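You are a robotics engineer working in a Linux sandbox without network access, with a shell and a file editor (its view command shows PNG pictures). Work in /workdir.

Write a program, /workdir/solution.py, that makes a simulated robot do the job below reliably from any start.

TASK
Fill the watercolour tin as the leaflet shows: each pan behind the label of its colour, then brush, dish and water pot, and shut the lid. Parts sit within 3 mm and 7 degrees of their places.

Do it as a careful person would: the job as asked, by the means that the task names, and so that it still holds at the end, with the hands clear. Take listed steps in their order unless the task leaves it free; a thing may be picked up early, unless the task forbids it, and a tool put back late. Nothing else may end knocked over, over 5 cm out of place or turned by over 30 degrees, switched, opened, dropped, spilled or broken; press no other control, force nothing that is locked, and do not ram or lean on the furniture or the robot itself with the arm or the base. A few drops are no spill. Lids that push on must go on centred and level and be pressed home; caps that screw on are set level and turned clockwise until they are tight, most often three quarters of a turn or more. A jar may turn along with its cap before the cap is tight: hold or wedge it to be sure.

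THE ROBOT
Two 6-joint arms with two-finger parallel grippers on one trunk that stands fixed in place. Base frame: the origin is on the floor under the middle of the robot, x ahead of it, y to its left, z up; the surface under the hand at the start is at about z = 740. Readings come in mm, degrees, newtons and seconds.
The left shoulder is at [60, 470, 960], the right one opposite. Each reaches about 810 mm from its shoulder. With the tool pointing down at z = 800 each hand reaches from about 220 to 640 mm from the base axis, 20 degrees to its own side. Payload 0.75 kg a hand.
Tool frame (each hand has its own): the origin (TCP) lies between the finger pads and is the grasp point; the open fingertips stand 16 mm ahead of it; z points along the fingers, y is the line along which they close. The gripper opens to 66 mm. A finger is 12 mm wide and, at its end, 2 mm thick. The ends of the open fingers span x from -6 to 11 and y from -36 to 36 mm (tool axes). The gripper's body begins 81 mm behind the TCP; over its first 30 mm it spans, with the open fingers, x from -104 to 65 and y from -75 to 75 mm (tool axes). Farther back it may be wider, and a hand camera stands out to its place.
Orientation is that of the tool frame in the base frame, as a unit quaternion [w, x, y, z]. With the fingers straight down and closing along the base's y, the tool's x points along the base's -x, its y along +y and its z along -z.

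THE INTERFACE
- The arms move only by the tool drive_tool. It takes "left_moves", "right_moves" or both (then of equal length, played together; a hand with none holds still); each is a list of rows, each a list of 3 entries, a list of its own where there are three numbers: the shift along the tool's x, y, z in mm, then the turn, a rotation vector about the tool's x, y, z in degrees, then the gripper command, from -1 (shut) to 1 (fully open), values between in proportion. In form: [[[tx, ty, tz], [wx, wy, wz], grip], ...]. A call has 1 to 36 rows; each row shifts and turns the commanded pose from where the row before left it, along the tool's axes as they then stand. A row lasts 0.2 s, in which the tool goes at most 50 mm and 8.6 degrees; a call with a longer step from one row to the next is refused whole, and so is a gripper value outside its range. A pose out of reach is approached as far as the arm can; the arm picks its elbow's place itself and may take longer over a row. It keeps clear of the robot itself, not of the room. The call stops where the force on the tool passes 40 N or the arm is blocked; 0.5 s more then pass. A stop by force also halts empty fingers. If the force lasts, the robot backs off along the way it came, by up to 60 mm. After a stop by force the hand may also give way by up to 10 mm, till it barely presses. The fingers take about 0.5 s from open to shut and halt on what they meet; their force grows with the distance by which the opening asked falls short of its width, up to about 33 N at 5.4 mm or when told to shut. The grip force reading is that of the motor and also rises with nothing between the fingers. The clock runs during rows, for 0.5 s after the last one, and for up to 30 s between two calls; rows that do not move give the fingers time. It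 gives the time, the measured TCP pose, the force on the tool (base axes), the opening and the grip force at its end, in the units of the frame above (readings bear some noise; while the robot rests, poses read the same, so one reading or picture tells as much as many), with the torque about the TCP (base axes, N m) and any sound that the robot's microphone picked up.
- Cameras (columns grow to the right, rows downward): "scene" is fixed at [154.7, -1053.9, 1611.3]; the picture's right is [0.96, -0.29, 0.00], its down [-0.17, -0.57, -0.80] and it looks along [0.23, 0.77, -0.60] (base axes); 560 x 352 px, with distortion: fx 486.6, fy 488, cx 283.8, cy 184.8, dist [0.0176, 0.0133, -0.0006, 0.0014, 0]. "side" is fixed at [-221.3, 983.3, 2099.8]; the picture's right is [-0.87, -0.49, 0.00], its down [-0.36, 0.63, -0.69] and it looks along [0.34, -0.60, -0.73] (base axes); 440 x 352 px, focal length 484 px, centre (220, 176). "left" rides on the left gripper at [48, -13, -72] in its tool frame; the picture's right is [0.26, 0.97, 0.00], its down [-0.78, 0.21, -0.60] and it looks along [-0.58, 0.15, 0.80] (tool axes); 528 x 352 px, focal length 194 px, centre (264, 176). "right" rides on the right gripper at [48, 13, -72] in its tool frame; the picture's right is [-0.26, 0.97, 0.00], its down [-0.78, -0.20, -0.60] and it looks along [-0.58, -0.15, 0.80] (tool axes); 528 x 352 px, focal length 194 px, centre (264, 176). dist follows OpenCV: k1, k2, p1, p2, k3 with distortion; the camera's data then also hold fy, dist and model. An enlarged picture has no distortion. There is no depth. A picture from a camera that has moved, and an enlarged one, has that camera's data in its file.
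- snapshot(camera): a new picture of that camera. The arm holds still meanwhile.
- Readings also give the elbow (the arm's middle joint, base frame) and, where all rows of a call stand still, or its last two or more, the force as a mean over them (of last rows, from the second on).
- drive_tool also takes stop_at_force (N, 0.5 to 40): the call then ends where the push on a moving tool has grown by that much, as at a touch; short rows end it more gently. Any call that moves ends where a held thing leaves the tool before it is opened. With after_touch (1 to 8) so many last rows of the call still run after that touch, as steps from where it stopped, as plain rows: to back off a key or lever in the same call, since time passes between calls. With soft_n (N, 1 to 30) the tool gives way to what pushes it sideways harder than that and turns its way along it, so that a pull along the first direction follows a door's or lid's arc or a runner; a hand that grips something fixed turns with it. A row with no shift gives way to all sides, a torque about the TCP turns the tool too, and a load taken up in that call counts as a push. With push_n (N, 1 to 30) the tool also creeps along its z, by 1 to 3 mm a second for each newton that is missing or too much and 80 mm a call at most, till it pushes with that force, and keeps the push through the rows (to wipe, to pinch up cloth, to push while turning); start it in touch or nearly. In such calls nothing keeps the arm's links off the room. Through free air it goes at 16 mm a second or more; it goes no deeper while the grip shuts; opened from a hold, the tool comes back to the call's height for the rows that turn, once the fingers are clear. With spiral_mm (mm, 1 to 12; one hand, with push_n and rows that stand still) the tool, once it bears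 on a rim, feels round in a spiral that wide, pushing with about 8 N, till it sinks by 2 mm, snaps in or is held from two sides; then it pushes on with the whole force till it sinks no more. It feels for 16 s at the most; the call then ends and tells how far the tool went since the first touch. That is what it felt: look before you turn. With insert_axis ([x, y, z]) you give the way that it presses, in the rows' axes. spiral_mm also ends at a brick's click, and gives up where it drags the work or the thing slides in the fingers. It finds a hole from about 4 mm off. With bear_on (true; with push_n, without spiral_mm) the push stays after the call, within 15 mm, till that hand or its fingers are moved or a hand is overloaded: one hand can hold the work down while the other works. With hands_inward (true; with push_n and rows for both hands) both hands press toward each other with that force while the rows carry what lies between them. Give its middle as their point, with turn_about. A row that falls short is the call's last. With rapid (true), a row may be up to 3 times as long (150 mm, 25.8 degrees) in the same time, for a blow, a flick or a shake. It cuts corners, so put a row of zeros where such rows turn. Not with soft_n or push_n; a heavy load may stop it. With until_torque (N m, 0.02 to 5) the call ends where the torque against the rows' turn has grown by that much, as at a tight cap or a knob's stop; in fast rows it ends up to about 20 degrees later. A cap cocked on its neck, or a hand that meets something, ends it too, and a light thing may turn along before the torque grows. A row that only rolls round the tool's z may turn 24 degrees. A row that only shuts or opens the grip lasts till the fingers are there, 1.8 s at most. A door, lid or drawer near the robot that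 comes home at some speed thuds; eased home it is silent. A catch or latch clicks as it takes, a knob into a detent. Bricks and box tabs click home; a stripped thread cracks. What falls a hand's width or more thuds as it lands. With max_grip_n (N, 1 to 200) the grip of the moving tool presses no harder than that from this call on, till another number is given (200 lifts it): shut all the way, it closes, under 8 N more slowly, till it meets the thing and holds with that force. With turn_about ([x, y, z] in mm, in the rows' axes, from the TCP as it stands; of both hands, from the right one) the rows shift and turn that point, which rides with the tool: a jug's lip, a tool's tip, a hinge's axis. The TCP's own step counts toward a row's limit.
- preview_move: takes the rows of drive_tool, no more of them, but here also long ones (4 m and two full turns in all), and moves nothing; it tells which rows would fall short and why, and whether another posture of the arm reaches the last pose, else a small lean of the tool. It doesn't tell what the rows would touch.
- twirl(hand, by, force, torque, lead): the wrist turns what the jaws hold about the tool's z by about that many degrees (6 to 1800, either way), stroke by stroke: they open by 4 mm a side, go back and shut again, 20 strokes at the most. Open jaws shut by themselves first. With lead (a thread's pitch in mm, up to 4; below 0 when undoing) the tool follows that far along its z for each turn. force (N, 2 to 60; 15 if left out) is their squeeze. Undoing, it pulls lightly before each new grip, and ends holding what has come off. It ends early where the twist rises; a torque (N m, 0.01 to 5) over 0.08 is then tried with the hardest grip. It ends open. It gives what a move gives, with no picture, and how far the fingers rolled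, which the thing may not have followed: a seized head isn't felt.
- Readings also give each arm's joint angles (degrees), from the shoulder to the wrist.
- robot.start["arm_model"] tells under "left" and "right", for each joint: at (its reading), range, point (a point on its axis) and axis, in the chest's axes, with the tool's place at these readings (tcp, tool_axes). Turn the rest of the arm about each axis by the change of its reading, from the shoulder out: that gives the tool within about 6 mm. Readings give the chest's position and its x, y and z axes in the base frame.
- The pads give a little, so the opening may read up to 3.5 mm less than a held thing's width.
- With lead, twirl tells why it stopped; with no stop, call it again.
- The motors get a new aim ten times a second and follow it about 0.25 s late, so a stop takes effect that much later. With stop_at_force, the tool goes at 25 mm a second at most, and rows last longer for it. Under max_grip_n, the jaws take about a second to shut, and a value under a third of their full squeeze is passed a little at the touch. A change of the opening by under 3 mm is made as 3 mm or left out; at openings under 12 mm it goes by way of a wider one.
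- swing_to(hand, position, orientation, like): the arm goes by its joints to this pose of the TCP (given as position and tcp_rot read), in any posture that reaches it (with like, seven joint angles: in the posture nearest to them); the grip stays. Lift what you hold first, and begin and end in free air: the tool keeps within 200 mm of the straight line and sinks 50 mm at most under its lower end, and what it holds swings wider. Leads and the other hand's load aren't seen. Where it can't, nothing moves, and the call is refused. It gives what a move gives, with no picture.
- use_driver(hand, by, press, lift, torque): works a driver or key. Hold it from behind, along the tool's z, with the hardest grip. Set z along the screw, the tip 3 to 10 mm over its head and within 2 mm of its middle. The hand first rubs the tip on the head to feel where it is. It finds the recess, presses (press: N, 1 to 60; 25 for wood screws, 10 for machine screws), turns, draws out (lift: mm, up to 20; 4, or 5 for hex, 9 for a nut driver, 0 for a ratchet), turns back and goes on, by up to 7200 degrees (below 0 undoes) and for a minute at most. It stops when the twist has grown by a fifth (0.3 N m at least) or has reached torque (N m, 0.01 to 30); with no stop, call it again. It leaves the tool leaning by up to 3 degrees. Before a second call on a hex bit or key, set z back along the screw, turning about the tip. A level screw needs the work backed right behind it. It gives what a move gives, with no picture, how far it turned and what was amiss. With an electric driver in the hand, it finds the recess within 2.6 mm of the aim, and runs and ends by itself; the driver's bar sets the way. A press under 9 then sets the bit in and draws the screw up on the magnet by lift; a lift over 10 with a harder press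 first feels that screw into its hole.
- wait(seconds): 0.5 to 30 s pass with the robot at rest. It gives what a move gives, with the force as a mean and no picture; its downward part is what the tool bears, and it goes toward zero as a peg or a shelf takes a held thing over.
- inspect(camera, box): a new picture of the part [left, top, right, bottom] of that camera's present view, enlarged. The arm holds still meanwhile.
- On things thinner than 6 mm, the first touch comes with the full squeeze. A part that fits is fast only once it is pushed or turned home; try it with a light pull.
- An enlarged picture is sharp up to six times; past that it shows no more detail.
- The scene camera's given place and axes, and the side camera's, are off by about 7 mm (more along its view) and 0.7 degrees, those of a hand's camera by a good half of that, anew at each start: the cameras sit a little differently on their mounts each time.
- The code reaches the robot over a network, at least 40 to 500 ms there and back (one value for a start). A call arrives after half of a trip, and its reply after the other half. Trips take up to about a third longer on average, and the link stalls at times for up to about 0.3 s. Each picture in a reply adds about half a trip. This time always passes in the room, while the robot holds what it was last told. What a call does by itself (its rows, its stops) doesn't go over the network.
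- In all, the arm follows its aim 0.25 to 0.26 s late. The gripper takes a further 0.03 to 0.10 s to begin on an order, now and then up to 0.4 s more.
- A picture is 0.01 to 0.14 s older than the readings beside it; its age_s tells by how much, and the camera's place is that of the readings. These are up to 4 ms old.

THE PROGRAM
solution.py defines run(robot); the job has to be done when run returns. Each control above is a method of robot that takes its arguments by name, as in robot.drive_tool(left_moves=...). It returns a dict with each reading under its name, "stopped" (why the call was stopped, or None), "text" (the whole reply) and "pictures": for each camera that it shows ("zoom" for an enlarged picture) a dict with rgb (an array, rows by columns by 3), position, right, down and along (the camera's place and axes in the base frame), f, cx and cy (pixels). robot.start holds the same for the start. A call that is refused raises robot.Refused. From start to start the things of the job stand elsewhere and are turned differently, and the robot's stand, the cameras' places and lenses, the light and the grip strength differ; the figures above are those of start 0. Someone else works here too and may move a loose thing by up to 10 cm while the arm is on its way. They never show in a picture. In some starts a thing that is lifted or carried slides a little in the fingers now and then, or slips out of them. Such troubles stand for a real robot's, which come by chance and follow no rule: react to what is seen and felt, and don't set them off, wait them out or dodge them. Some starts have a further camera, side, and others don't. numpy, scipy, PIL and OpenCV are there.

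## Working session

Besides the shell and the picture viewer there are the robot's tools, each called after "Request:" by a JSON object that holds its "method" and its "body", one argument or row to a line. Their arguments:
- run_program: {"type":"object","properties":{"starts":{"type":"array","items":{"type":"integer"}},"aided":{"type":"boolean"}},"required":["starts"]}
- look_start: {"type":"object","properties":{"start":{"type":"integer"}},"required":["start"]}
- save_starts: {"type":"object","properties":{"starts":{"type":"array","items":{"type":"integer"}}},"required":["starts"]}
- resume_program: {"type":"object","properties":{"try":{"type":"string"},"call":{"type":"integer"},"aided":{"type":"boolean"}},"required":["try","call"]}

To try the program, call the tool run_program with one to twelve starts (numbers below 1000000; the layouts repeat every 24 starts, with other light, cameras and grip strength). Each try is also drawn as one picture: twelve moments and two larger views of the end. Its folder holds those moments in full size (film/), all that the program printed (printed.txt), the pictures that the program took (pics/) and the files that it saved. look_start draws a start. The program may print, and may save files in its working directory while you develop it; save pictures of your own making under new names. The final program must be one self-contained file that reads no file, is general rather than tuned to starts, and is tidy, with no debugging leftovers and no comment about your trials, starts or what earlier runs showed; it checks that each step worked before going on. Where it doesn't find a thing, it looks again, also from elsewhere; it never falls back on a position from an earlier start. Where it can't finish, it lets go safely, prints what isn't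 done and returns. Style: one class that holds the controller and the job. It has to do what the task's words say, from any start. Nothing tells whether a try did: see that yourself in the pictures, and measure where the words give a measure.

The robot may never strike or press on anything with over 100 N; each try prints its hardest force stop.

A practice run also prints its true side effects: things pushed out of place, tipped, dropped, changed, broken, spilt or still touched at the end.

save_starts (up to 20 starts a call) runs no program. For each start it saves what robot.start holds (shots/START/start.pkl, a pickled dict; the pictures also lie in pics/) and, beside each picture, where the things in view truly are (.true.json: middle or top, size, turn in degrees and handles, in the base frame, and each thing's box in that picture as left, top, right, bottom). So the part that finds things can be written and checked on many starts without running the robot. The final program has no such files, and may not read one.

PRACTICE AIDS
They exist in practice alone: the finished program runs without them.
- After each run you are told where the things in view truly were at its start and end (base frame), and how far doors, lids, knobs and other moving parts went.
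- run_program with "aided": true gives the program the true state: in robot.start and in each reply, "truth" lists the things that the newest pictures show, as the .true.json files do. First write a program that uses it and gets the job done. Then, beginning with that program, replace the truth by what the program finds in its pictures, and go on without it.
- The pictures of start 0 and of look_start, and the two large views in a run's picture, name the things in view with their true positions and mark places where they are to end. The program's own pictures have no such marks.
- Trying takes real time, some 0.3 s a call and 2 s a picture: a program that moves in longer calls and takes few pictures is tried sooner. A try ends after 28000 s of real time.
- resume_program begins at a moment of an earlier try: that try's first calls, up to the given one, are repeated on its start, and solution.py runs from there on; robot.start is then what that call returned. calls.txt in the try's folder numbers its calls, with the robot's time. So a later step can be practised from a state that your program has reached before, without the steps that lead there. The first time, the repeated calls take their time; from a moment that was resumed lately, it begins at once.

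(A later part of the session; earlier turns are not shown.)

```bash
cd /workdir && sed -n 420,800p job.py
```

```text
        self.arm = arm
        start, goal = self.hand(arm), frame([330, 450 * arm.side, 960], pointing_down(0))
        first = self.within_reach(arm, raised(start, max(900 - start[2, 3], 0)))
        spin = self.hand(arm, (arm.joints + self.joints_for(arm, goal)) / 2)[:3, :3]
        self.move(arm, first, self.within_reach(arm, frame((first + goal)[:3, 3] / 2, spin)), goal)
        arm.parked = True

    def nearest_arm(self, place):
        return min(self.arms, key=lambda arm: norm(place - arm.points[1]))

    # Pictures

    def look(self, arm, target=None, zoom=2.):
        if target is None:
            picture = self.robot.snapshot(camera=arm.name)['pictures'][arm.name]
        else:
            whole = self.robot.start['pictures'][arm.name]
            size = np.array(whole['rgb'].shape[1::-1])
            point = carry(inv(self.hand(arm) @ arm.eye), target)
            middle = point[:2] / point[2] * whole['f'] + size / 2
            corner = np.clip(middle - size / zoom / 2, 0, size - size / zoom)
            box = np.r_[corner, corner + size / zoom].round().astype(int).tolist()
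            picture = self.robot.inspect(camera=arm.name, box=box)['pictures']['zoom']
        hand = self.hand(arm)
        return SimpleNamespace(rgb=picture['rgb'], f=picture['f'], centre=np.array([picture['cx'], picture['cy']]),
                               hand=hand, camera=hand @ arm.eye, opening=arm.opening, white=arm.white)

    def look_from_above(self, arm, target, distance, yaw, zoom=None, least_lean=0):
        sight = arm.eye[:3, :3] @ [0, -.55, 1]
        axis = np.cross(target - arm.points[1], [0, 0, 1])
        for lean in range(least_lean, 52, 3):
            rotation = turn(lean * axis / norm(axis)) @ pointing_down(yaw)
            pose = frame(target - rotation @ (arm.eye[:3, 3] + distance * sight / norm(sight)), rotation)
            if self.reaches(arm, pose, REACH - 10) and self.room_by_lid(arm, pose) > 15:
                self.engage(arm)
                if not arm.part:
                    arm.grip = 1.
                self.travel(arm, pose)
                return self.look(arm, target if zoom else None, zoom)
        return None

    @staticmethod
    def project(view, poses, points):
        poses = inv(view.camera) @ poses
        seen = np.asarray(points, float) @ np.swapaxes(poses[..., :3, :3], -1, -2) + poses[..., None, :3, 3]
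        return seen[..., :2] / np.maximum(seen[..., 2:], 1) * view.f + view.centre

    def hidden(self, view, solids=(), holding=False):
        """The part of a picture that the fingers and the given solids cover."""
        solids, y = list(solids), view.opening / 2
        for s in (-1, 1):
            if not holding or s * carry(inv(view.hand), view.camera[:3, 3])[1] > y:
                solids += [(view.hand, (np.array(block) + [0, y, 0]) * [1, s, 1]) for block in FINGER_BLOCKS]
        mask = np.zeros(view.rgb.shape[:2], 'u1')
        for pose, points in solids:
            outline = cv2.convexHull(self.project(view, pose, points).clip(-9999, 9999).astype('i4'))
            cv2.fillConvexPoly(mask, outline, 1)
        return mask > 0

    @staticmethod
    def tone(view, kind=PAN):
        return cv2.GaussianBlur(kind.tone(view.rgb).astype('f4'), (0, 0), .7)

    def colours_at(self, view, pose, points):
        image = (view.rgb * 200. / view.white).astype('f4')
        image[self.hidden(view)] = np.nan
        return sample(image, self.project(view, pose, points))

    def colour_of(self, view, kind, pose):
        """The colour of a part where it has least glare, or None if too little of it shows."""
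        seen = self.colours_at(view, pose, kind.patch)
        seen = seen[np.isfinite(seen).all(1)]
        if len(seen) < len(kind.patch) / 3:
            return None
        return np.median(seen[np.argsort(seen.min(1))[:len(seen) // 2]], 0)

    def in_sight(self, view, mask, pose, edges):
        return edges[sample(mask.astype('f4'), self.project(view, pose, edges[:, :3])) == 0]

    def find_edges(self, view, image, pose, edges, reach):
        at, ahead, aside = (self.project(view, pose, edges[:, :3] + .1 * d) for d in (0, edges[:, 3:6], edges[:, 6:]))
        along = (ahead - at) / (norm(ahead - at, axis=1)[:, None] + 1e-9)
        normal = along[:, ::-1] * [-1, 1]
        normal *= np.sign(((aside - at) * normal).sum(1))[:, None]
        steps = np.arange(-reach - 1.5, reach + 1.6, .5)
        across = at[:, None] + steps[:, None] * normal[:, None]
        profile = sum(sample(image, across + k * along[:, None]) for k in (-1.5, -.5, .5, 1.5)) / 4
        seen = np.isfinite(profile).all(1)
        profile = np.nan_to_num(profile)
        rise = profile[:, 4:] - profile[:, :-4]
        contrast = (rise / ((profile[:, 4:] + profile[:, :-4]) / 2 + 10))[:, 1:-1]
        peak = (rise[:, 1:-1] >= rise[:, :-2]) & (rise[:, 1:-1] > rise[:, 2:]) & (contrast > .035)
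        score = peak * np.sqrt(contrast.clip(0, .35)) * np.exp(-.5 * (steps[3:-3] / reach) ** 2)
        best, rows = score.argmax(1), np.arange(len(edges))
        a, b, c = (rise[rows, best + k] for k in range(3))
        shift = steps[best + 3] + .25 * (a - c) / np.minimum(a - 2 * b + c, -1e-6)
        return at + shift[:, None] * normal, normal, seen & (score[rows, best] > 0)

    def fit(self, view, image, guess, start, edges, reaches, spread):
        """Lays an edge model on a picture. Returns its pose and how many, and what share, of its points fit."""
        if len(edges) < 12:
            return start, 0, 0.
        x = np.r_[turn_of(inv(guess) @ start), (inv(guess) @ start)[:3, 3]]
        for reach in reaches:
            at, normal, found = self.find_edges(view, image, guess @ frames(x[None])[0], edges, reach)
            for _ in range(8):
                pixels = self.project(view, guess @ frames(x + .01 * np.eye(7, 6, -1)), edges[found, :3])
                misses, *nudged = ((pixels - at[found]) * normal[found]).sum(2)
                slopes = (nudged - misses) / .01
                weighted = slopes / (1 + (misses / max(reach / 5, .4)) ** 2)
                x -= np.linalg.solve(weighted @ slopes.T + np.diag(spread ** -2.), weighted @ misses + x / spread ** 2)
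        hits = int((np.abs(misses) < 1.3).sum())
        return guess @ frames(x[None])[0], hits, hits / len(edges)

    def contrast(self, view, image, poses, edges, width):
        bright, dark = (sample(image, self.project(view, poses, edges[:, :3] + s * width * edges[:, 6:]))
                        for s in (1, -1))
        return np.nan_to_num(np.log((bright + 10) / (dark + 10)).clip(-.4, .4)).mean(1)

    def search(self, score, pose, spread, count):
        """The best scoring pose around a guess; spread gives three turns and three shifts."""
        xs = self.random.normal(size=(count, 6)) * spread
        xs[0] = 0
        for k in range(9):
            scores = np.concatenate([score(pose @ frames(xs[i:i + 4000])) for i in range(0, len(xs), 4000)])
            best = xs[np.argsort(-scores)[:25]]
            noise = self.random.normal(size=(400, 6)) * np.minimum(spread, [4, 4, 4, 10, 10, 10]) * .5 * .72 ** k
            xs = np.vstack([best, best[self.random.integers(0, 25, 400)] + noise])
        return pose @ frames(best)[0], scores.max()

    def match(self, view, kind, guess, spread, pivot=None, guide=slice(None)):
        """The pose of a part near a guess and the share of its edges that fit. A held part turns about the pivot."""
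        image, mask = self.tone(view, kind), self.hidden(view, holding=pivot is not None)
        spread = np.array(spread) * (kind.free if pivot is None else 1) + .01
        pivot = guess if pivot is None else pivot
        edges = carry_edges(inv(pivot) @ guess, kind.edges(carry(inv(guess), view.camera[:3, 3])))
        masked = np.where(mask, np.nan, image)
        pose, _ = self.search(lambda poses: self.contrast(view, masked, poses, edges[guide], .6), pivot, spread,
                              int(2000 + 200 * spread[3] ** 2))
        pose, hits, share = self.fit(view, image, pivot, pose, self.in_sight(view, mask, pose, edges), (4, 3, 2),
                                     spread / 3)
        return pose @ inv(pivot) @ guess, share * (hits >= 40)

    def see_part(self, view, kind, guess, tilt, yaw, shift, height):
        """The pose of a part near a guess, with the given uncertainties, or None if it is not there."""
        pose, share = self.match(view, kind, guess, [tilt, tilt, yaw, shift, shift, height])
        return pose if share > .62 else None

    def paint_match(self, view, image, poses, paint):
        seen = sample(image, self.project(view, poses, paint[:, :3]))
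        valid, wanted = np.isfinite(seen[..., :1]), chroma(paint[:, 3:])
        count = valid.sum(1, keepdims=True) + 1e-3
        seen = np.nan_to_num(seen)
        a = (seen - seen.sum(1, keepdims=True) / count) * valid
        b = (wanted - (wanted * valid).sum(1, keepdims=True) / count) * valid
        match = (a * b).sum((1, 2)) / np.sqrt((a * a).sum((1, 2)) * (b * b).sum((1, 2)) + 9)
        return match * (count[:, 0, 0] / len(wanted)) ** .1

    def tin_edges(self, view, tin, solids):
        """The edges of the tin, and of the pans in it, that a picture shows."""
        seated = [part for part in self.parts if part.seated]
        covered = [*solids] + [(tin @ part.slot, corners(*part.kind.size[:2], part.kind.seat)) for part in seated]
        low = np.vstack([TIN_EDGES, wall_edges(carry(inv(tin), view.camera[:3, 3]))])
        rims = np.vstack([low[:0]] + [carry_edges(part.rest, RIM[part.name != 'white'][::2]) for part in seated
                                      if part.kind is PAN])
        masks = [cv2.dilate(self.hidden(view, things).astype('u1'), np.ones((5, 5))) for things in (covered, solids)]
        return np.vstack([self.in_sight(view, mask, tin, edges) for mask, edges in zip(masks, (low, rims))])

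    def see_tin(self, view, tilt, yaw, shift, height, solids=()):
        """The pose of the tin, by the colours of its labels and then by its edges, or None if it is not there."""
        paint = np.vstack([TIN_PAINT] + [[[*point, *part.paint] for point in carry(part.slot, part.kind.patch[::4])]
                                         for part in self.parts if part.seated and part.kind is PAN])
        image, colours = self.tone(view), chroma(cv2.GaussianBlur(view.rgb, (0, 0), 1))
        colours[self.hidden(view, solids)] = np.nan
        below = carry(inv(self.tin), carry(view.camera, [0, 0, 60])) * [1, 0, 0] + [0, -20, 0]
        pivot = frame(below.clip(-100, 100))
        guess = level([*carry(self.tin, pivot[:3, 3])[:2], INSERT], yaw_of(self.tin))
        rough, match = self.search(lambda poses: self.paint_match(view, colours, poses @ inv(pivot), paint), guess,
                                   np.array([tilt, tilt, yaw, shift, shift, height]), int(2500 + 10 * shift ** 2))
        edges = carry_edges(inv(pivot), self.tin_edges(view, rough @ inv(pivot), solids))
        if len(edges) < 30:
            return None
        fine, _ = self.search(lambda poses: self.contrast(view, image, poses, edges[::1 + len(edges) // 200], 1), rough,
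                              np.array([tilt / 3, tilt / 3, 1.5, 3, 3, height / 2]), 5000)
        best = 0, None
        for start in (guess, rough, fine):
            edges = carry_edges(inv(pivot), self.tin_edges(view, start @ inv(pivot), solids))
            pose, hits, share = self.fit(view, image, guess, start, edges, (5, 3, 2),
                                         np.array([tilt, tilt, 25, 50, 50, height]) / 3)
            painted, away = self.paint_match(view, colours, pose[None] @ inv(pivot), paint), gap(pose, guess)[0]
            if hits >= 30 and (share > .55 and painted > max(.6, .8 * match) or share > .8 and away < 6 and match < .8):
                best = max(best, (share - .02 * min(away / shift, 3) ** 2, pose @ inv(pivot)), key=lambda fit: fit[0])
        return best[1]

    def candidates(self, view, kind, middle, count):
        """The places in a picture where the outline of a kind of part fits best, with their scores."""
        steps = np.arange(-220., 221)
        grid = np.stack([*np.meshgrid(middle[0] + steps, middle[1] + steps), np.full((441, 441), kind.top)], -1)
        image = np.where(self.hidden(view), np.nan, np.log(self.tone(view, kind) + 10))
        slopes = np.nan_to_num(np.gradient(sample(image, self.project(view, np.eye(4), grid))))
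        slopes /= np.hypot(norm(slopes, axis=0), .06)
        best, yaws = np.zeros(grid.shape[:2]), np.zeros(grid.shape[:2])
        edges, half = kind.edges(np.array([0, 0, 300.])), int(kind.size[0] * .6)
        for yaw in range(0, kind.period, 3):
            spin = turn([0, 0, yaw])
            columns, rows = (edges[:, :3] @ spin.T + half).round().astype(int).T[:2]
            kernels = np.zeros((2, 2 * half + 1, 2 * half + 1), 'f4')
            np.add.at(kernels, (slice(None), rows, columns), (edges[:, 6:] @ spin.T).T[1::-1] / len(edges))
            score = sum(cv2.filter2D(slope, -1, kernel) for slope, kernel in zip(slopes, kernels))
            yaws[score > best], best = yaw, np.maximum(best, score)
        for _ in range(count):
            row, column = np.unravel_index(best.argmax(), best.shape)
            yield level(grid[row, column], yaws[row, column]), best[row, column]
            cv2.circle(best, (int(column), int(row)), int(kind.size[0] / 2), 0, -1)

    # Calibration

    def calibrate_eye(self, arm):
        """Finds where the hand's camera sits by the fingertips that it shows."""
        view = self.look(arm, self.hand(arm)[:3, 3], 2.2)
        image, y = self.tone(view, POT), arm.opening / 2 - .26
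        edges = np.vstack([edge for s in (-1, 1) for edge in (
            line([4.94, s * y, 0], [-4.94, s * y, 0], [0, -.7 * s, .7], 14),
            line([4.94, s * (y + 2), 0], [7.7, s * (y + 8.1), -14], [1, 0, .3], 14),
            line([-4.94, s * y, 0], [-9.84, s * (y + 1.33), -14], [-.5, -.85 * s, 0], 14))])
        pose, _ = self.search(lambda poses: self.contrast(view, image, poses, edges[::2], 1.2), view.hand,
                              np.array([0, 0, 0, 7, 7, 7]), 20000)
        pose, hits, _ = self.fit(view, image, view.hand, pose, edges, (6, 4, 3, 2), np.array([.2, .2, .2, 25, 25, 25]))
        return hits, inv(pose) @ view.camera

    def calibrate_joints(self, arm, sightings):
        """Finds the errors of the joint readings that make all sightings agree on one level tin."""
        def misses(x):
            tin, out = level([x[6], x[7], INSERT + x[9]], x[8]), [x[:6] / 3.5, [x[9] / .5]]
            for joints, seen in sightings:
                pose = self.forward(arm, joints + x[:6])[0] @ TIPS
                error = inv(tin) @ pose @ seen
                out += [error[:3, 3], turn_of(error) / .3, (pose - self.forward(arm, joints)[0] @ TIPS)[:3, 3] / 12]
            return np.concatenate(out)

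        tin = self.hand(arm, sightings[-1][0]) @ sightings[-1][1]
        x = least_squares(misses, np.r_[arm.offset, tin[:2, 3], yaw_of(tin), 0], loss='soft_l1').x
        arm.offset, self.tin = x[:6], level([x[6], x[7], INSERT], x[8])

    def calibrate(self, arm):
        eyes = []
        for x, y in ((410, 0), (410, 130), (330, 260), (330, -60)):
            if max((hits for hits, _ in eyes), default=0) < 70:
                self.look_from_above(arm, np.array([x, y * arm.side, INSERT]), 330, 0)
                eyes.append(self.calibrate_eye(arm))
        hits, arm.eye = max(eyes, key=lambda eye: eye[0])
        if hits < 50:
            raise Trouble('the %s camera does not show the fingertips' % arm.name)
        for _ in range(3):
            view = self.survey_tin(arm)
            sightings = [(arm.joints, inv(view.hand) @ self.tin)]
            grey = self.project(view, self.tin, lattice(range(-120, 121, 20), (20, 30), (0,)))
            arm.white = np.nanmedian(sample(view.rgb.astype('f4'), grey), 0)
            self.calibrate_joints(arm, sightings)
            for x, distance, yaw, lean in ((60, 200, 90, 0), (10, 170, 90, 28), (60, 180, 45, 0)):
                view = self.look_from_above(arm, carry(self.tin, [-x * arm.side, -25, 0]), distance, -yaw * arm.side,
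                                            least_lean=lean)
                if view:
                    tin = self.see_tin(view, 2, 3, 10, 6)
                    if tin is None or gap(tin, self.tin)[0] > 25:
                        break
                    sightings.append((arm.joints, inv(view.hand) @ tin))
                    self.calibrate_joints(arm, sightings)
            else:
                return
        raise Trouble('the tin does not keep still')

    # Finding things

    def survey_tin(self, arm):
        """Finds the tin from high above, wherever it stands, and keeps the picture of the mat around it."""
        for x, y in ((0, 0), (0, 110), (0, -110), (-90, 0), (90, 0), (0, 220), (0, -220)):
            target = np.array([self.tin[0, 3] + x - 85, self.tin[1, 3] + y, INSERT])
            view = self.look_from_above(arm, target, 320, yaw_of(self.tin) + 90 - 15 * arm.side)
            tin = self.see_tin(view, 2, 14, 60, 4, self.load(arm)) if view else None
            if tin is not None:
                self.tin, self.surveyed, self.mat = tin, tin, view
                return view
        raise Trouble('the tin is not to be seen')

    def load(self, arm):
        return [(self.hand(arm) @ arm.hold, corners(*arm.part.kind.size))] if arm.part else []

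    def over_tin(self, place, margin=0):
        x, y, _ = carry(inv(self.tin), place)
        return abs(x) < 135 + margin and -83 - margin < y < 200

    def may_lie_at(self, part, pose):
        """Empty wells look much like parts, so the tin is searched only for a part that was lost over it."""
        return not self.over_tin(pose[:3, 3]) or (
            part.pose is None and part.last is not None and self.over_tin(part.last, 50)
            and all(gap(pose, ghost)[0] > 20 for ghost in part.ghosts))

    def scan(self, view, middle):
        """Notes the loose parts that a picture shows."""
        loose = [part for part in self.parts if not part.seated]
        found = []
        for model, kind, count, least in ((PAN, PAN, 14, .45), (PALE_PAN, PAN, 20, .72), (DISH, DISH, 5, .72),
                                          (POT, POT, 4, .68), (BRUSH, BRUSH, 2, .62)):
            owners = [part for part in loose if part.kind is kind and (model is not PALE_PAN or part.name == 'white')]
            if any(part.pose is None or kind is PAN for part in owners):
                for pose, score in self.candidates(view, model, middle, count):
                    colour = self.colour_of(view, kind, pose) if score > least else None
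                    if colour is not None and any(colour_misfit(colour, part.paint) < 28 and self.may_lie_at(part, pose)
                                                  for part in owners):
                        found.append(SimpleNamespace(kind=kind, pose=pose, colour=colour, doubt=20 * (1 - score)))
        things = []
        for thing in sorted(found, key=lambda thing: thing.doubt):
            others = [other.pose for other in things] + [self.tin @ part.slot for part in self.parts if part.seated]
            if all(norm((thing.pose - other)[:2, 3]) > 16 for other in others):
                things.append(thing)
        self.name_things(things)

    def name_things(self, things):
        """Gives each loose part the thing, newly seen or known, that has its colour."""
        loose, things = [part for part in self.parts if not part.seated], list(things)
        for part in loose:
            if part.pose is not None:
                same = [thing for thing in things if thing.kind is part.kind and gap(thing.pose, part.pose)[0] < 22]
                for thing in same:
                    thing.colour = min(thing.colour, part.colour, key=np.min)
                if not same:
                    things.append(SimpleNamespace(kind=part.kind, pose=part.pose, colour=part.colour, doubt=8))
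        costs = np.full((len(loose), len(things) + len(loose)), 38.)
        for (i, part), (k, thing) in product(enumerate(loose), enumerate(things)):
            costs[i, k] = colour_misfit(thing.colour, part.paint) + thing.doubt + 99 * (thing.kind is not part.kind)
        for part, k in zip(loose, linear_sum_assignment(costs)[1]):
            part.pose, part.colour = (things[k].pose, things[k].colour) if k < len(things) else (None, None)

    def scan_at(self, x, y):
        target = np.array([x, y, BOARD])
        arm = self.nearest_arm(target)
        view = self.look_from_above(arm, target, 270, -105 * arm.side, 1.5)
        if view:
            self.scan(view, target)

    def find(self, part):
        """Looks for a part, first around where it last was and then all over the table."""
        places = [(x, self.tin[1, 3] + y) for y in (305, -305, 200, -200, 420, -420, 90, -90) for x in (340, 540)]
        if part.last is not None:
            around = [(0, 0), (-70, 70), (70, -70), (70, 70), (-70, -70)]
            places = [part.last[:2] + shift for shift in around] + sorted(places, key=lambda p: norm(p - part.last[:2]))
        for x, y in places:
            self.scan_at(x, y)
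            if part.pose is not None:
                return
        raise Trouble('it is not to be seen')

    def lose(self, part, place):
        part.pose, part.last, part.seated = None, place[:3, 3], False

    # Planning

    @staticmethod
    def width(kind, hold):
        return float(np.abs(hold[1, :2]) @ kind.size[:2]) if kind in (PAN, DISH) else kind.size[1]

    def strain(self, arm, hand):
        """How awkward a pose is: a hand works best upright, with its camera on the side of its shoulder."""
        wrist = self.wrist(arm, hand)
        if norm(wrist) > REACH:
            return np.inf
        tilt = tilt_of(hand)
        return tilt + 2 * max(tilt - 25, 0) + 4 * (1 + hand[:2, 0] @ wrist[:2] / norm(wrist[:2]))

    def crowding(self, arm, part, hand, opening):
        """How much a pose lacks room for the fingers and the hand."""
        if not self.reaches(arm, hand):
            return np.inf
        points = self.hull(hand, opening)
        boxes = [(self.tin @ pose, size) for pose, size in TIN_WALLS]
        boxes += [(self.tin @ other.slot if other.seated else other.pose, other.kind.size) for other in self.parts
                  if other is not part and (other.seated or other.pose is not None)]
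        room = min(distance_to_box(points, *box) for box in boxes)
        return 8 * max(3 - room, 0) + 3 * max(14 - distance_to_box(points, self.lid(LID_OPEN), LID_SIZE), 0)
```

```bash
cd /workdir && sed -n 800,1130p job.py
```

```text
    def free_spots(self, part):
        """Places on the bare mat in front of the tin where one hand can leave a part for the other, with costs."""
        length, width, height = part.kind.size
        ground = lattice(np.arange(-length / 2 - 6, length / 2 + 7, 4), np.linspace(-12 - width / 2, 12 + width / 2, 12),
                         (-height,))
        finisher, spots = self.nearest_arm(carry(self.tin, part.slot[:3, 3])), []
        for x, y, yaw in product(range(-120, 121, 30), (-118, -134), (0, 30, -30)):
            spot = level([*carry(self.tin, [x, y, 0])[:2], TABLE + height], yaw_of(self.tin) + yaw)
            red, green, blue = self.colours_at(self.mat, spot, ground).T + 15
            taken = any(other is not part and other.pose is not None and not other.seated
                        and distance_to_box(carry(spot, ground), other.pose, other.kind.size) < 8 for other in self.parts)
            if np.mean(green > 1.08 * np.sqrt(red * blue)) > .97 and not taken:
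                stretch = norm(spot[:2, 3] - finisher.points[1, :2])
                spots.append((35 + 40 * part.relays + .35 * max(stretch - 570, 0) + .05 * abs(yaw) - .1 * (y + 118), spot))
        return spots

    def destination(self, arm, part, hold, spots, limit=np.inf):
        """The best place to bring a part held like this: its cost, its pose and whether it is the part's slot."""
        options = []
        for cost, place, home in [(0, self.tin @ part.slot, True)] + [(*spot, False) for spot in spots]:
            for alike in part.kind.alike if cost < limit else ():
                hand = place @ alike @ inv(hold)
                outside = max(abs(carry(inv(self.tin), carry(hand, arm.eye[:3, 3]))[0]) - 110, 0) if home else 0
                options.append((cost + self.strain(arm, hand) + .08 * outside, hand, place @ alike, home))
        best = limit, None, False
        for cost, hand, place, home in sorted(options, key=lambda option: option[0]):
            if cost < best[0]:
                cost += self.crowding(arm, part, raised(hand, 2), self.width(part.kind, hold) + 8)
                best = min(best, (cost, place, home), key=lambda option: option[0])
        return best

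    def plan(self, part, spots):
        """The best way to take a part: the arm, the hand's pose on the part, and whether it then goes home."""
        kind, options = part.kind, []
        floor = BOARD if part.pose[2, 3] - kind.size[2] > TABLE + 5 else TABLE
        for arm, side, lean in product(self.arms, kind.sides, (0, 8, 15, 20, 25, 30, 35, 40)):
            grasp = frame([kind.grip[0], 0, 0]) @ side @ frame([0, 0, kind.grip[2] + 5 * np.sin(np.radians(lean))],
                                                               pointing_down(0, lean))
            width = self.width(kind, inv(grasp))
            options.append((.3 * self.strain(arm, part.pose @ grasp) + .6 * (width - kind.size[1]), arm, grasp, width))
        best = 200, None, None, False
        for cost, arm, grasp, width in sorted(options, key=lambda option: option[0]):
            if cost < best[0]:
                hand = part.pose @ grasp
                cost += self.crowding(arm, part, hand, width + 12)
                cost += 8 * max(floor - self.hull(hand, width + 12)[:, 2].min(), 0) * (kind is BRUSH)
                more, place, home = self.destination(arm, part, inv(grasp), spots, best[0] - cost)
                if place is not None:
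                    best = cost + more, arm, grasp, home
        return best

    def mat_spots(self, arm, part):
        if gap(self.surveyed, self.tin)[0] > 25:
            self.survey_tin(arm)
        return self.free_spots(part)

    # Picking and placing

    def fetch(self, part):
        """Finds a part, makes sure of it from close by and lifts it."""
        if part.pose is None:
            self.find(part)
        kind = part.kind
        cost, arm, grasp, _ = self.plan(part, [])
        if cost > 35:
            cost, arm, grasp, _ = self.plan(part, self.mat_spots(self.arm, part))
        if arm is None:
            self.lose(part, part.pose)
            raise Trouble('no hand can take it')
        self.engage(arm)
        width = self.width(kind, inv(grasp))
        arm.grip = (width + 12) / 33 - 1
        self.travel(arm, self.within_reach(arm, raised(part.pose @ grasp, 45)))
        self.confirm(arm, part, 6, 7, 4)
        for _ in range(3):
            self.ease(arm, raised(part.pose @ grasp, 15))
            before = part.pose
            self.confirm(arm, part, 1, 1.5, 1)
            if gap(before, part.pose)[0] < 4:
                break
        if norm(self.ease(arm, part.pose @ grasp, .15)) > 4.5:
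            self.lose(part, part.pose)
            raise Trouble('the fingers did not get down beside it')
        error = inv(self.hand(arm)) @ part.pose @ grasp
        arm.hold = frame(error[:3, 3] * [1, 0, 1], turn(turn_of(error) * [0, 1, 0])) @ inv(grasp)
        arm.part, part.last = part, part.pose[:3, 3]
        self.set_opening(arm, 0)
        self.check_grip(arm)
        self.move(arm, self.within_reach(arm, raised(self.hand(arm), 30)), step=12)
        self.see_hold(arm)

    def confirm(self, arm, part, yaw, shift, height):
        """Measures a loose part from close by and checks its colour."""
        view = self.look(arm, part.pose[:3, 3], 1.4 if part.kind is BRUSH else 2)
        pose = self.see_part(view, part.kind, part.pose, .3 + min(tilt_of(part.pose), 2), yaw, shift, height)
        if pose is None:
            pose = self.see_part(view, part.kind, part.pose, 6, 8, 9, 5)
        if pose is None or self.over_tin(pose[:3, 3]) and pose[2, 3] < INSERT + part.kind.seat - 4:
            part.ghosts.append(part.pose)
            self.lose(part, part.pose)
            raise Trouble('it is not where it was')
        part.pose, colour = pose, self.colour_of(view, part.kind, pose)
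        if colour is not None and part.kind is PAN:
            self.name_things([SimpleNamespace(kind=PAN, pose=pose, colour=colour, doubt=0)])
            if part.pose is not pose:
                raise Trouble('the pan that was taken for it has another colour')

    def check_grip(self, arm):
        if abs(arm.opening + 1 - self.width(arm.part.kind, arm.hold)) > 4:
            raise Trouble('it is not properly in the fingers')

    def see_hold(self, arm):
        """Follows the held part if it has clearly slid or turned between the fingers."""
        self.check_grip(arm)
        kind = arm.part.kind
        view = self.look(arm, self.hand(arm)[:3, 3], 1.4 if kind is BRUSH else 2)
        guess = view.hand @ arm.hold
        _, kept = self.match(view, kind, guess, [.1, .3, .1, .2, .1, .2], view.hand)
        if kept < .8:
            pose, share = max((self.match(view, kind, guess, [.5, 8, .5, 4, .3, 4], view.hand, guide)
                               for guide in (slice(None), slice(-64, None))), key=lambda match: match[1])
            if share > max(kept + .15, .75):
                arm.hold = inv(view.hand) @ pose

    def see_both(self, arm, shift):
        """Measures the held part and the tin. Returns how far the tin is from where it was thought."""
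        self.see_hold(arm)
        tin = self.see_tin(self.look(arm), .6, shift / 3, shift, 1.2, self.load(arm))
        if tin is None:
            self.survey_tin(arm)
            return np.inf
        moved, self.tin = norm(carry(tin, arm.part.slot[:3, 3]) - carry(self.tin, arm.part.slot[:3, 3])), tin
        return moved

    def deliver(self, arm):
        """Brings the held part home or, if this hand cannot, to where the other hand can take it."""
        part = arm.part
        for _ in range(5):
            cost, place, home = self.destination(arm, part, arm.hold, [])
            if cost > 35:
                cost, place, home = self.destination(arm, part, arm.hold, self.mat_spots(arm, part))
            if place is None:
                break
            alike = inv(part.slot) @ inv(self.tin) @ place
            over = inv(self.tin) @ place
            over[1:3, 3] = -35 if home else -70, part.kind.size[2] + 32
            self.travel(arm, self.within_reach(arm, self.tin @ over @ inv(arm.hold)))
            if self.see_both(arm, 9) > 20:
                continue
            if not home:
                return self.set_down(arm, level([*carry(self.tin, (inv(self.tin) @ place)[:3, 3])[:2], place[2, 3]], 0)
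                                     @ frame(rotation=place[:3, :3]))
            if self.insert(arm, alike):
                self.let_go(arm)
                return self.verify(part, arm)
        raise Trouble('it could not be brought to its place')

    def insert(self, arm, alike):
        """Lowers the held part into its slot. Returns False if the tin has gone."""
        part = arm.part
        depth = part.kind.size[2] - part.kind.seat

        def goal(height, shift=(0, 0)):
            return self.tin @ frame([*shift, height]) @ part.slot @ alike @ inv(arm.hold)

        self.move(arm, self.within_reach(arm, goal(depth + 22)))
        for shift in ((0, 0), (0, 0), (1.3, 0), (-1.3, 0), (0, 1.2), (0, -1.2)):
            for _ in range(3):
                self.ease(arm, goal(depth + 11, shift))
                moved = self.see_both(arm, 3)
                if moved > 20:
                    return False
                if moved < 3:
                    break
            stop = max(-self.hull(inv(self.tin) @ goal(0), arm.opening)[:, 2].min(), 0)
            if self.lower(arm, goal(0, shift), depth + 1) < min(stop + 2.5, 5):
                return True
            self.move(arm, self.within_reach(arm, goal(depth + 20)), step=8)
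        raise Trouble('it does not go into its slot')

    def let_go(self, arm):
        part, pose = arm.part, self.hand(arm) @ arm.hold
        self.set_opening(arm, self.width(part.kind, arm.hold) + 8)
        arm.part, part.pose, part.last = None, pose, pose[:3, 3]
        self.move(arm, self.within_reach(arm, raised(self.hand(arm), 15)), step=5)
        arm.grip = 1.
        self.move(arm, self.within_reach(arm, raised(self.hand(arm), 25)), step=12)

    def set_down(self, arm, place):
        part = arm.part
        self.move(arm, self.within_reach(arm, raised(place @ inv(arm.hold), 35)), raised(place @ inv(arm.hold), 15))
        self.ease(arm, raised(place @ inv(arm.hold), -2.5), 0)
        self.let_go(arm)
        part.pose, part.relays = level([*part.pose[:2, 3], place[2, 3]], yaw_of(part.pose)), part.relays + 1
        self.confirm(arm, part, 2, 3, 2)

    def verify(self, part, arm=None):
        """Looks whether a part is home; at first from where the arm stands, if one is given."""
        part.seated, size = False, (*part.kind.size[:2], part.kind.seat + 2)
        for yaw in (90, 60, 120):
            place = carry(self.tin, part.slot[:3, 3])
            if arm:
                view = self.look(arm, place, 1.5)
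            else:
                arm = self.nearest_arm(place)
                view = self.look_from_above(arm, place, 165, -yaw * arm.side, 1.5)
            tin = self.see_tin(view, .6, 1.5, 4, 1.2, [(self.tin @ part.slot, corners(*size))]) if view else None
            if tin is None:
                self.survey_tin(arm)
            else:
                self.tin, part.pose = tin, self.see_part(view, part.kind, tin @ part.slot, 4, 2, 2, 2.5)
                if part.pose is not None:
                    part.rest = inv(tin) @ part.pose
                    part.seated = self.is_home(part)
                    if part.seated or yaw != 90:
                        return
            arm = None
        self.lose(part, self.tin @ part.slot)
        raise Trouble('it is not to be seen in its slot')

    @staticmethod
    def is_home(part):
        error = inv(part.slot) @ part.rest
        return norm(error[:2, 3]) < 2.8 and error[2, 3] < 2.2 and tilt_of(error) < 4.5

    # The lid

    def fork(self, arm, style, angle, behind=0, away=0):
        """A hand that comes in from its own side and has the lid's edge between its open fingers."""
        radius, lean, yaw = style
        place = np.add(HINGE, [(max(yaw - 8, 0) * .4 - 112) * arm.side, behind, 0]) + turn([-angle, 0, 0])[:, 1] * -radius
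        return self.tin @ frame(place, pointing_down(90 - (90 - yaw) * arm.side, lean)) @ frame([0, 0, -away])

    def raise_lid(self):
        """Swings the lid over its hinge, to where it can be pushed down from above."""
        self.survey_tin(self.arm)
        for style, arm in product(FORKS, self.arms):
            if all(self.reaches(arm, self.fork(arm, style, *pose), REACH + 10, 4)
                   for pose in ((LID_OPEN, 23, 70), (LID_OPEN, 23), (95,), (58,), (58, 8, 60))):
                break
        else:
            raise Trouble('no hand reaches it')
        self.engage(arm)
        arm.grip = 1.
        self.travel(arm, self.fork(arm, style, LID_OPEN, 23, 70))
        tin = self.see_tin(self.look(arm), .6, 3, 9, 1.2)
        if tin is None or gap(tin, self.tin)[0] > 15:
            raise Trouble('the tin has moved')
        self.tin = tin
        self.move(arm, self.fork(arm, style, LID_OPEN, 23), step=10)
        self.move(arm, *[self.fork(arm, style, angle) for angle in range(LID_OPEN - 2, 57, -5)])
        self.move(arm, self.fork(arm, style, 58, 8), self.fork(arm, style, 58, 8, 60), step=8)
        self.lid_angle = 62
        self.move(arm, self.within_reach(arm, raised(self.hand(arm), 70)))

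    def on_lid(self, arm, angle, above, lean):
        """A hand with its shut fingertips over the lid's outer face, near the catch."""
        place = carry(inv(self.tin) @ self.lid(angle), [-10 * arm.side, -52, above])
        return self.tin @ frame(place, pointing_down(90 - 70 * arm.side, lean))

    def press_lid(self):
        arm = self.nearest_arm(carry(self.tin, [0, -56, 0]))
        lean = next(lean for lean in range(10, 61, 5) if lean == 60 or all(
            self.reaches(arm, self.on_lid(arm, angle, 10, lean)) for angle in (self.lid_angle, 0)))
        self.engage(arm)
        arm.grip = -1.
        self.travel(arm, self.within_reach(arm, self.on_lid(arm, self.lid_angle, 40, lean)))
        self.move(arm, *[self.on_lid(arm, angle, 0, lean) for angle in np.arange(self.lid_angle + 4, 4, -4)], step=10)
        for depth in range(-6, 16, 3):
            self.ease(arm, self.on_lid(arm, 0, -depth, lean), 0, brief=True)
        self.lid_angle = 0
        self.move(arm, self.within_reach(arm, raised(self.hand(arm), 40)), step=10)

    # Recovering

    def back_off(self):
        """Gets the working arm free after a mishap and notes a part that it has lost."""
        arm = self.arm
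        self.anchor(arm)
        part = arm.part
        if part and abs(arm.opening + 1 - self.width(part.kind, arm.hold)) > 4:
            self.set_opening(arm, min(self.width(part.kind, arm.hold), 40) + 14 if arm.opening < 40 else 66)
            self.lose(part, self.hand(arm))
            arm.part = None
        hand = self.hand(arm)
        self.move(arm, self.within_reach(arm, raised(hand, max(TRAVEL + 5 - hand[2, 3], 5))), step=10)

    def persist(self, name, step, done, attempts):
        """Repeats a step until it has worked."""
        for _ in range(attempts):
            try:
                if not done():
                    step()
            except (Trouble, self.robot.Refused) as trouble:
                print('%s: %s' % (name, trouble))
                try:
                    self.back_off()
                except (Trouble, self.robot.Refused):
                    self.anchor(self.arm)
        return done()

    def install(self, part):
        if not self.arm.part:
            self.fetch(part)
        self.deliver(self.arm)

    # The job

    def run(self):
        for arm in self.arms:
            self.anchor(arm)
        for arm in self.arms[::-1]:
            self.calibrate(arm)
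            for x in (390, 530):
                self.scan_at(x, self.tin[1, 3] + 305 * arm.side)
        for part in self.parts:
            self.persist(part.name, lambda: self.install(part), lambda: part.seated, 8)
        for arm in self.arms:
            self.park(arm)


def run(robot):
    Job(robot).run()
```

```bash
cd /workdir && cat devbase.py ed.py show.py ld.py tinall.py; cat solution.py; ls runs | tail -5
```

```text
from job import *
from devrun import *
import traceback,sys,time,copy,glob
def rel(A,B): D=inv(A)@B; return f'{D[:3,3].round(1)} {turn_of(D).round(1)}'
def tr(P,n):
    if n not in P.truth or 'tin' not in P.truth: return ''
    t=P.truth[n]; tin=P.truth['tin']; T=level(tin['centre'][:2]+[0],tin['yaw'])
    return f"TRUE {t['centre']} tilt {t['tilt']} off {(carry(inv(T),t['centre'])[:2]-SLOTS[n]).round(1)} dyaw {(t['yaw']-tin['yaw']+45)%90-45} tin {tin['centre'][:2]} {tin['yaw']}"
class Dev(Job):
    def __init__(s,robot):
        s.moves=[]; s.views=[]; s.tag=''; s.f=open('trace.txt','w'); super().__init__(robot)
    def say(s,*a): print(f'[{s.robot.n} v{len(s.views)-1} {s.robot.last.get("clock",0):.0f}s]',*a,file=s.f,flush=True)
    steps=None
    def ease(s,arm,g,*a,**k):
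        q=arm.joints.copy(); e=super().ease(arm,g,*a,**k); s.moves.append((arm.name,q,arm.joints.copy(),g,e,arm.lag.copy(),sys._getframe(1).f_code.co_name))
        f=s.robot.last[arm.name+'_contact_force']; t=s.robot.last['text']; snd=' '.join(l for l in t.split('\n') if 'click' in l or 'thud' in l or 'sound' in l)
        if s.steps is not None: s.steps.append(f'({e[0]:.1f} {e[1]:.1f} {e[2]:.1f}|{f[2]:.0f}{snd})')
        else: s.say('  ease',sys._getframe(1).f_code.co_name,f'z{g[2,3]:.1f}',e.round(1),f,snd)
        return e
    def look(s,arm,*a,**k):
        v=super().look(arm,*a,**k); v.arm=arm.name; v.truth=dict(s.robot.truth); v.tag=s.tag+' '+sys._getframe(1).f_code.co_name; v.call=s.robot.n; v.fits=[]; v.calls=[]; s.views.append(v); return v
    def fit(s,view,image,guess,start,edges,*a):
        r=super().fit(view,image,guess,start,edges,*a); s.lastfit=r
        if hasattr(view,'fits'): view.fits.append((r[0],edges))
        return r
    def search(s,*a): r=super().search(*a); s.lastscore=r[1]; return r
    def match(s,view,kind,guess,spread,pivot=None,*a):
        r=super().match(view,kind,guess,spread,pivot,*a); p,h,sh=s.lastfit
        view.calls.append(('part',[n for n,x in KINDS.items() if x is kind][0],guess,spread,pivot,r))
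        s.say('  part',sys._getframe(2).f_code.co_name,h,round(sh,2),round(float(s.lastscore),2),rel(guess,r[0]),f'z{r[0][2,3]:.1f}'); return r
    def lower(s,arm,g,c):
        s.steps=[]; h=super().lower(arm,g,c); s.say('  lower',round(h,1),' '.join(s.steps)); s.steps=None; return h
    def see_tin(s,view,*a,**k):
        g=s.tin; r=super().see_tin(view,*a,**k); p,h,sh=s.lastfit
        view.calls.append(('tin',[(x.seated,x.rest) for x in s.parts],g,a,k,r))
        s.say('  tin',sys._getframe(1).f_code.co_name,'OK' if r is not None else 'FAIL',h,round(sh,2),round(float(s.lastscore),2),rel(g,r) if r is not None else '',f'z{p[2,3]:.1f} tilt{tilt_of(p):.1f}'); return r
    def calibrate_eye(s,arm): r=super().calibrate_eye(arm); s.say('eye',arm.name,r[0],r[1][:3,3].round(1)); return r
    def calibrate(s,arm): s.tag='cal'; super().calibrate(arm); s.say('offsets',arm.offset.round(1),arm.white); s.tag='scan'
    def scan(s,*a):
        super().scan(*a); s.say('scan',' '.join(f'{p.name}:{p.pose[0,3]:.0f},{p.pose[1,3]:.0f},{yaw_of(p.pose):.0f}/{colour_misfit(p.colour,p.paint):.0f}' for p in s.parts if p.pose is not None and not p.seated))
    def plan(s,part,spots):
        t=time.time(); r=super().plan(part,spots); s.say(' plan',len(spots),round(r[0],1),r[1] and (r[1].name,round(tilt_of(r[2])),round(yaw_of(r[2]))),r[3],f'{time.time()-t:.1f}s'); return r
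    def install(s,part): s.tag=part.name; s.say('INSTALL',part.name); s.checkpoint(); super().install(part)
    def raise_lid(s): s.tag='lid'; s.say('RAISE'); s.checkpoint(); super().raise_lid()
    def press_lid(s): s.tag='lid'; s.say('PRESS'); s.checkpoint(); super().press_lid()
    points=None
    def checkpoint(s):
        if s.points is None: s.points={}
        strip=lambda o,*k:{a:copy.deepcopy(b) for a,b in vars(o).items() if a not in k}
        s.points[s.robot.n]=dict(parts=[strip(p,'kind') for p in s.parts],arms=[dict(strip(a,'part'),part=a.part and a.part.name) for a in s.arms],arm=s.arm.name,
            job={k:getattr(s,k) for k in ('tin','surveyed','mat','lid_angle','shut')})
    def restore(s,c):
        for p,d in zip(s.parts,c['parts']): vars(p).update(d)
        for a,d in zip(s.arms,c['arms']): vars(a).update(d); a.part=a.part and [p for p in s.parts if p.name==a.part][0]
        vars(s).update(c['job']); s.arm=[a for a in s.arms if a.name==c['arm']][0]
    def is_home(s,part):
        r=Job.is_home(part); s.say(' HOME' if r else ' NOT HOME',part.name,rel(part.slot,part.rest),tr(s.robot,part.name)); return r
    def back_off(s): s.say('TROUBLE',sys.exc_info()[1],s.arm.opening); super().back_off()
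KINDS=dict(PAN=PAN,DISH=DISH,POT=POT,BRUSH=BRUSH,PALE_PAN=PALE_PAN)
def main(robot,exp=lambda j,P:j.run(),cls=Dev,resume=None):
    P=Proxy(robot); t=time.time()
    if resume:
        P.old=pickle.load(open(f'/workdir/runs/{resume[0]}/log.pkl','rb')); P.start=P.old['start']; P.n=resume[1]
    j=cls(P)
    if resume and resume[1] in (P.old.get('points') or {}): j.restore(P.old['points'][resume[1]])
    try: exp(j,P)
    except Exception: traceback.print_exc(file=sys.stdout)
    for a in j.arms: a.part=None
    P.save(moves=j.moves,views=j.views,arms=j.arms,points=j.points)
    print('not seated:',[p.name for p in j.parts if not p.seated],'shut',j.shut,f'real {time.time()-t:.0f}s cpu {time.process_time():.0f}s')
class Ed:
    def __init__(s,p='/workdir/job.py'): s.p=p; s.s=open(p).read()
    def rep(s,a,b):
        assert s.s.count(a)==1,(s.s.count(a),a); s.s=s.s.replace(a,b)
    def block(s,a,b,new):
        assert s.s.count(a)==1,(s.s.count(a),a); i=s.s.index(a); k=s.s.index(b,i+1); s.s=s.s[:i]+new+s.s[k:]
    def save(s): compile(s.s,s.p,'exec'); open(s.p,'w').write(s.s)
from ld import *
def show(L,j,idx,cols=3,out='pics/m.png',scale=1):
    ims=[]
    for i in idx:
        v=L['views'][i]; im=v.rgb[...,::-1].copy()
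        for k,(p,e) in enumerate(getattr(v,'fits',[])):
            if len(e): draw(j,v,p,e,im=im,col=[(0,255,255),(0,0,255),(255,0,255),(255,255,0)][k%4])
        cv2.putText(im,f'{i} {v.tag}',(4,14),0,.5,(0,255,255)); ims.append(im)
    mont(ims,out,cols,scale)
if __name__=='__main__':
    L,j=load(sys.argv[1]); idx=[int(a) for a in sys.argv[2:]]; show(L,j,idx,3 if len(idx)!=4 else 2)
from job import *
import pickle,sys,glob
from mont import mont
np.set_printoptions(precision=2,suppress=True,linewidth=200)
def load(run):
    L=pickle.load(open(sorted(glob.glob(f'/workdir/runs/{run}*/log.pkl'),key=len)[0],'rb'))
    class R: start=L['start']
    return L,Job(R)
def draw(j,v,T,E,k=1,col=(0,255,255),im=None):
    if im is None: im=cv2.resize(v.rgb[...,::-1],None,fx=k,fy=k,interpolation=cv2.INTER_CUBIC)
    for u in j.project(v,T,E[:,:3])*k:
        if np.abs(u).max()<5000: cv2.circle(im,(int(u[0]),int(u[1])),0 if k==1 else 1,col,-1)
    return im
from ld import *
from devbase import rel
L,j=load(sys.argv[1]); V=L['views']
fit=j.fit
def f(view,image,guess,start,edges,*a): 
    r=fit(view,image,guess,start,edges,*a); j.log.append(f'{r[1]}/{r[2]:.2f}{(inv(guess)@r[0])[:2,3].round(1)}'); return r
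j.fit=f
for i,v in list(enumerate(V))[slice(*map(int,sys.argv[2:]))]:
  for c in v.calls:
    if c[0]!='tin': continue
    if sys.argv[1]=='019' and len(c[3])<5: continue
    j.tin=c[2]; j.log=[]
    for p,s in zip(j.parts,c[1]): p.seated,p.rest=s if isinstance(s,tuple) else (s,p.slot)
    a=(.6,c[3][1],c[3][2],1.2,c[3][4]) if sys.argv[1]=='019' else c[3]
    r=j.see_tin(v,*a); print(i,v.tag,' '.join(j.log),rel(j.tin,r) if r is not None else None)
import sys; sys.path.insert(0,'/workdir')
from devbase import *
def exp(j,P):
    j.raise_lid()
    for yaw in (-90,-45): j.look_from_above(j.arm,j.lid(62)[:3,3],260,yaw*j.arm.side,1.3); j.say(P.truth['lid'],P.truth['tin'])
    j.press_lid()
    for yaw,d in ((-90,250),(-45,300),(0,300),(-90,160)): j.look_from_above(j.arm,j.lid(0)[:3,3],d,yaw*j.arm.side,1.5); j.say(P.truth['lid'],P.truth['tin'])
def run(robot): main(robot,exp,resume=('028_start9',495))
026_start3
026_start9
027_start9
028_start9
029_start9
```

```bash
cd /workdir && cat devrun.py; cat runs/029_start9/trace.txt | tail -40; ls runs/029_start9 runs/029_start9/pics | head -40; cat runs/029_start9/printed.txt | tail -20
```

```text
import pickle, numpy as np, time
np.set_printoptions(precision=2,suppress=True,linewidth=200)
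class Proxy:
    def __init__(s,robot):
        s._r=robot; s.start=robot.start; s.Refused=robot.Refused; s.log=[]; s.n=0; s.truth={}; s.last=robot.start; s._t(robot.start)
    def _t(s,r):
        for t in r.get('truth') or []: s.truth[t['name'].replace(' refill pan','').split()[-1]]=t
    def __getattr__(s,n):
        f=getattr(s._r,n)
        def g(**kw):
            s.n+=1; r=f(**kw); s.log.append((n,kw,{k:v for k,v in r.items() if k not in('pictures','truth')})); s._t(r)
            if 'left_position' in r: s.last=r
            return r
        return g
    def save(s,**extra): pickle.dump(dict(start=s.start,log=s.log,**extra),open('log.pkl','wb'))
[495 v-1 840s] RAISE
[497 v0 844s]   tin survey_tin OK 429 0.91 0.27 [ 1.8  0.7 -1.1] [-0.  0.  0.] z749.0 tilt0.2
[500 v1 854s]   tin raise_lid OK 150 0.79 0.15 [-3.2 13.4  1.4] [ 0.1 -0.   0.3] z750.4 tilt0.0
[506 v2 870s] {'name': 'watercolour tin lid', 'centre': [477.0, -63.0, 833.0], 'handles': [[438.0, -61.0, 906.0]], 'moves': 'turns', 'axis': [0.06, 1.0, 0.0], 'pivot': [498.0, -64.0, 754.0], 'now': 66.4, 'shut_open': [0.0, 135.0]} {'name': 'watercolour tin', 'centre': [418.0, -60.0, 747.0], 'size': [262.0, 158.0, 14.0], 'yaw': -93.0, 'tilt': 0, 'foot_top_z': [740.0, 754.0]}
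[508 v3 874s] {'name': 'watercolour tin lid', 'centre': [477.0, -63.0, 833.0], 'handles': [[438.0, -61.0, 906.0]], 'moves': 'turns', 'axis': [0.06, 1.0, 0.0], 'pivot': [498.0, -64.0, 754.0], 'now': 66.4, 'shut_open': [0.0, 135.0]} {'name': 'watercolour tin', 'centre': [418.0, -60.0, 747.0], 'size': [262.0, 158.0, 14.0], 'yaw': -93.0, 'tilt': 0, 'foot_top_z': [740.0, 754.0]}
[508 v3 874s] PRESS
[512 v3 890s]   ease press_lid z777.5 [ 0.9  0.4 -0.6] [-0.8, -1.3, 1.3] 
[513 v3 891s]   ease press_lid z774.5 [ 1.1  0.5 -0.4] [2.1, 2.1, 3.1] 
[514 v3 892s]   ease press_lid z771.5 [ 0.6  0.2 -0.5] [0.7, -0.1, 2.9] 
[515 v3 893s]   ease press_lid z768.5 [0.8 0.3 1.5] [-3.5, -5.2, 7.0] 
[516 v3 894s]   ease press_lid z765.5 [1.1 0.6 4.5] [-2.6, -3.7, 10.1] 
[517 v3 895s]   ease press_lid z762.5 [1.7 1.8 7.4] [-2.6, -3.9, 12.8] 
[518 v3 896s]   ease press_lid z759.5 [ 2.4  2.8 10.2] [-4.5, -5.7, 16.4] 
[519 v3 898s]   ease press_lid z756.5 [ 2.5  2.9 13.2] [-8.8, -10.6, 20.0] 
[522 v4 902s] {'name': 'watercolour tin lid', 'centre': [417.0, -60.0, 766.0], 'handles': [[335.0, -55.0, 760.0]], 'moves': 'turns', 'axis': [0.06, 1.0, 0.0], 'pivot': [498.0, -64.0, 754.0], 'now': -0.0, 'shut_open': [0.0, 135.0]} {'name': 'watercolour tin', 'centre': [418.0, -60.0, 747.0], 'size': [262.0, 158.0, 14.0], 'yaw': -93.0, 'tilt': 0, 'foot_top_z': [740.0, 754.0]}
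[524 v5 906s] {'name': 'watercolour tin lid', 'centre': [417.0, -60.0, 766.0], 'handles': [[335.0, -55.0, 760.0]], 'moves': 'turns', 'axis': [0.06, 1.0, 0.0], 'pivot': [498.0, -64.0, 754.0], 'now': -0.0, 'shut_open': [0.0, 135.0]} {'name': 'watercolour tin', 'centre': [418.0, -60.0, 747.0], 'size': [262.0, 158.0, 14.0], 'yaw': -93.0, 'tilt': 0, 'foot_top_z': [740.0, 754.0]}
[526 v6 909s] {'name': 'watercolour tin lid', 'centre': [417.0, -60.0, 766.0], 'handles': [[335.0, -55.0, 760.0]], 'moves': 'turns', 'axis': [0.06, 1.0, 0.0], 'pivot': [498.0, -64.0, 754.0], 'now': -0.0, 'shut_open': [0.0, 135.0]} {'name': 'watercolour tin', 'centre': [418.0, -60.0, 747.0], 'size': [262.0, 158.0, 14.0], 'yaw': -93.0, 'tilt': 0, 'foot_top_z': [740.0, 754.0]}
[528 v7 914s] {'name': 'watercolour tin lid', 'centre': [417.0, -60.0, 766.0], 'handles': [[335.0, -55.0, 760.0]], 'moves': 'turns', 'axis': [0.06, 1.0, 0.0], 'pivot': [498.0, -64.0, 754.0], 'now': -0.0, 'shut_open': [0.0, 135.0]} {'name': 'watercolour tin', 'centre': [418.0, -60.0, 747.0], 'size': [262.0, 158.0, 14.0], 'yaw': -93.0, 'tilt': 0, 'foot_top_z': [740.0, 754.0]}
runs/029_start9:
calls.txt
film
film.png
log.pkl
pics
printed.txt
solution.py
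trace.txt

runs/029_start9/pics:
551_zoom.json
551_zoom.png
553_right.json
553_right.png
556_left.json
556_left.png
563_zoom.json
563_zoom.png
565_zoom.json
565_zoom.png
579_zoom.json
579_zoom.png
581_zoom.json
581_zoom.png
584_zoom.json
584_zoom.png
586_zoom.json
586_zoom.png
not seated: [] shut False real 25s cpu 2s
```

```bash
cd /workdir && python3 show.py 029 0 2 3 4 5 6
```

```text
(no output)
```

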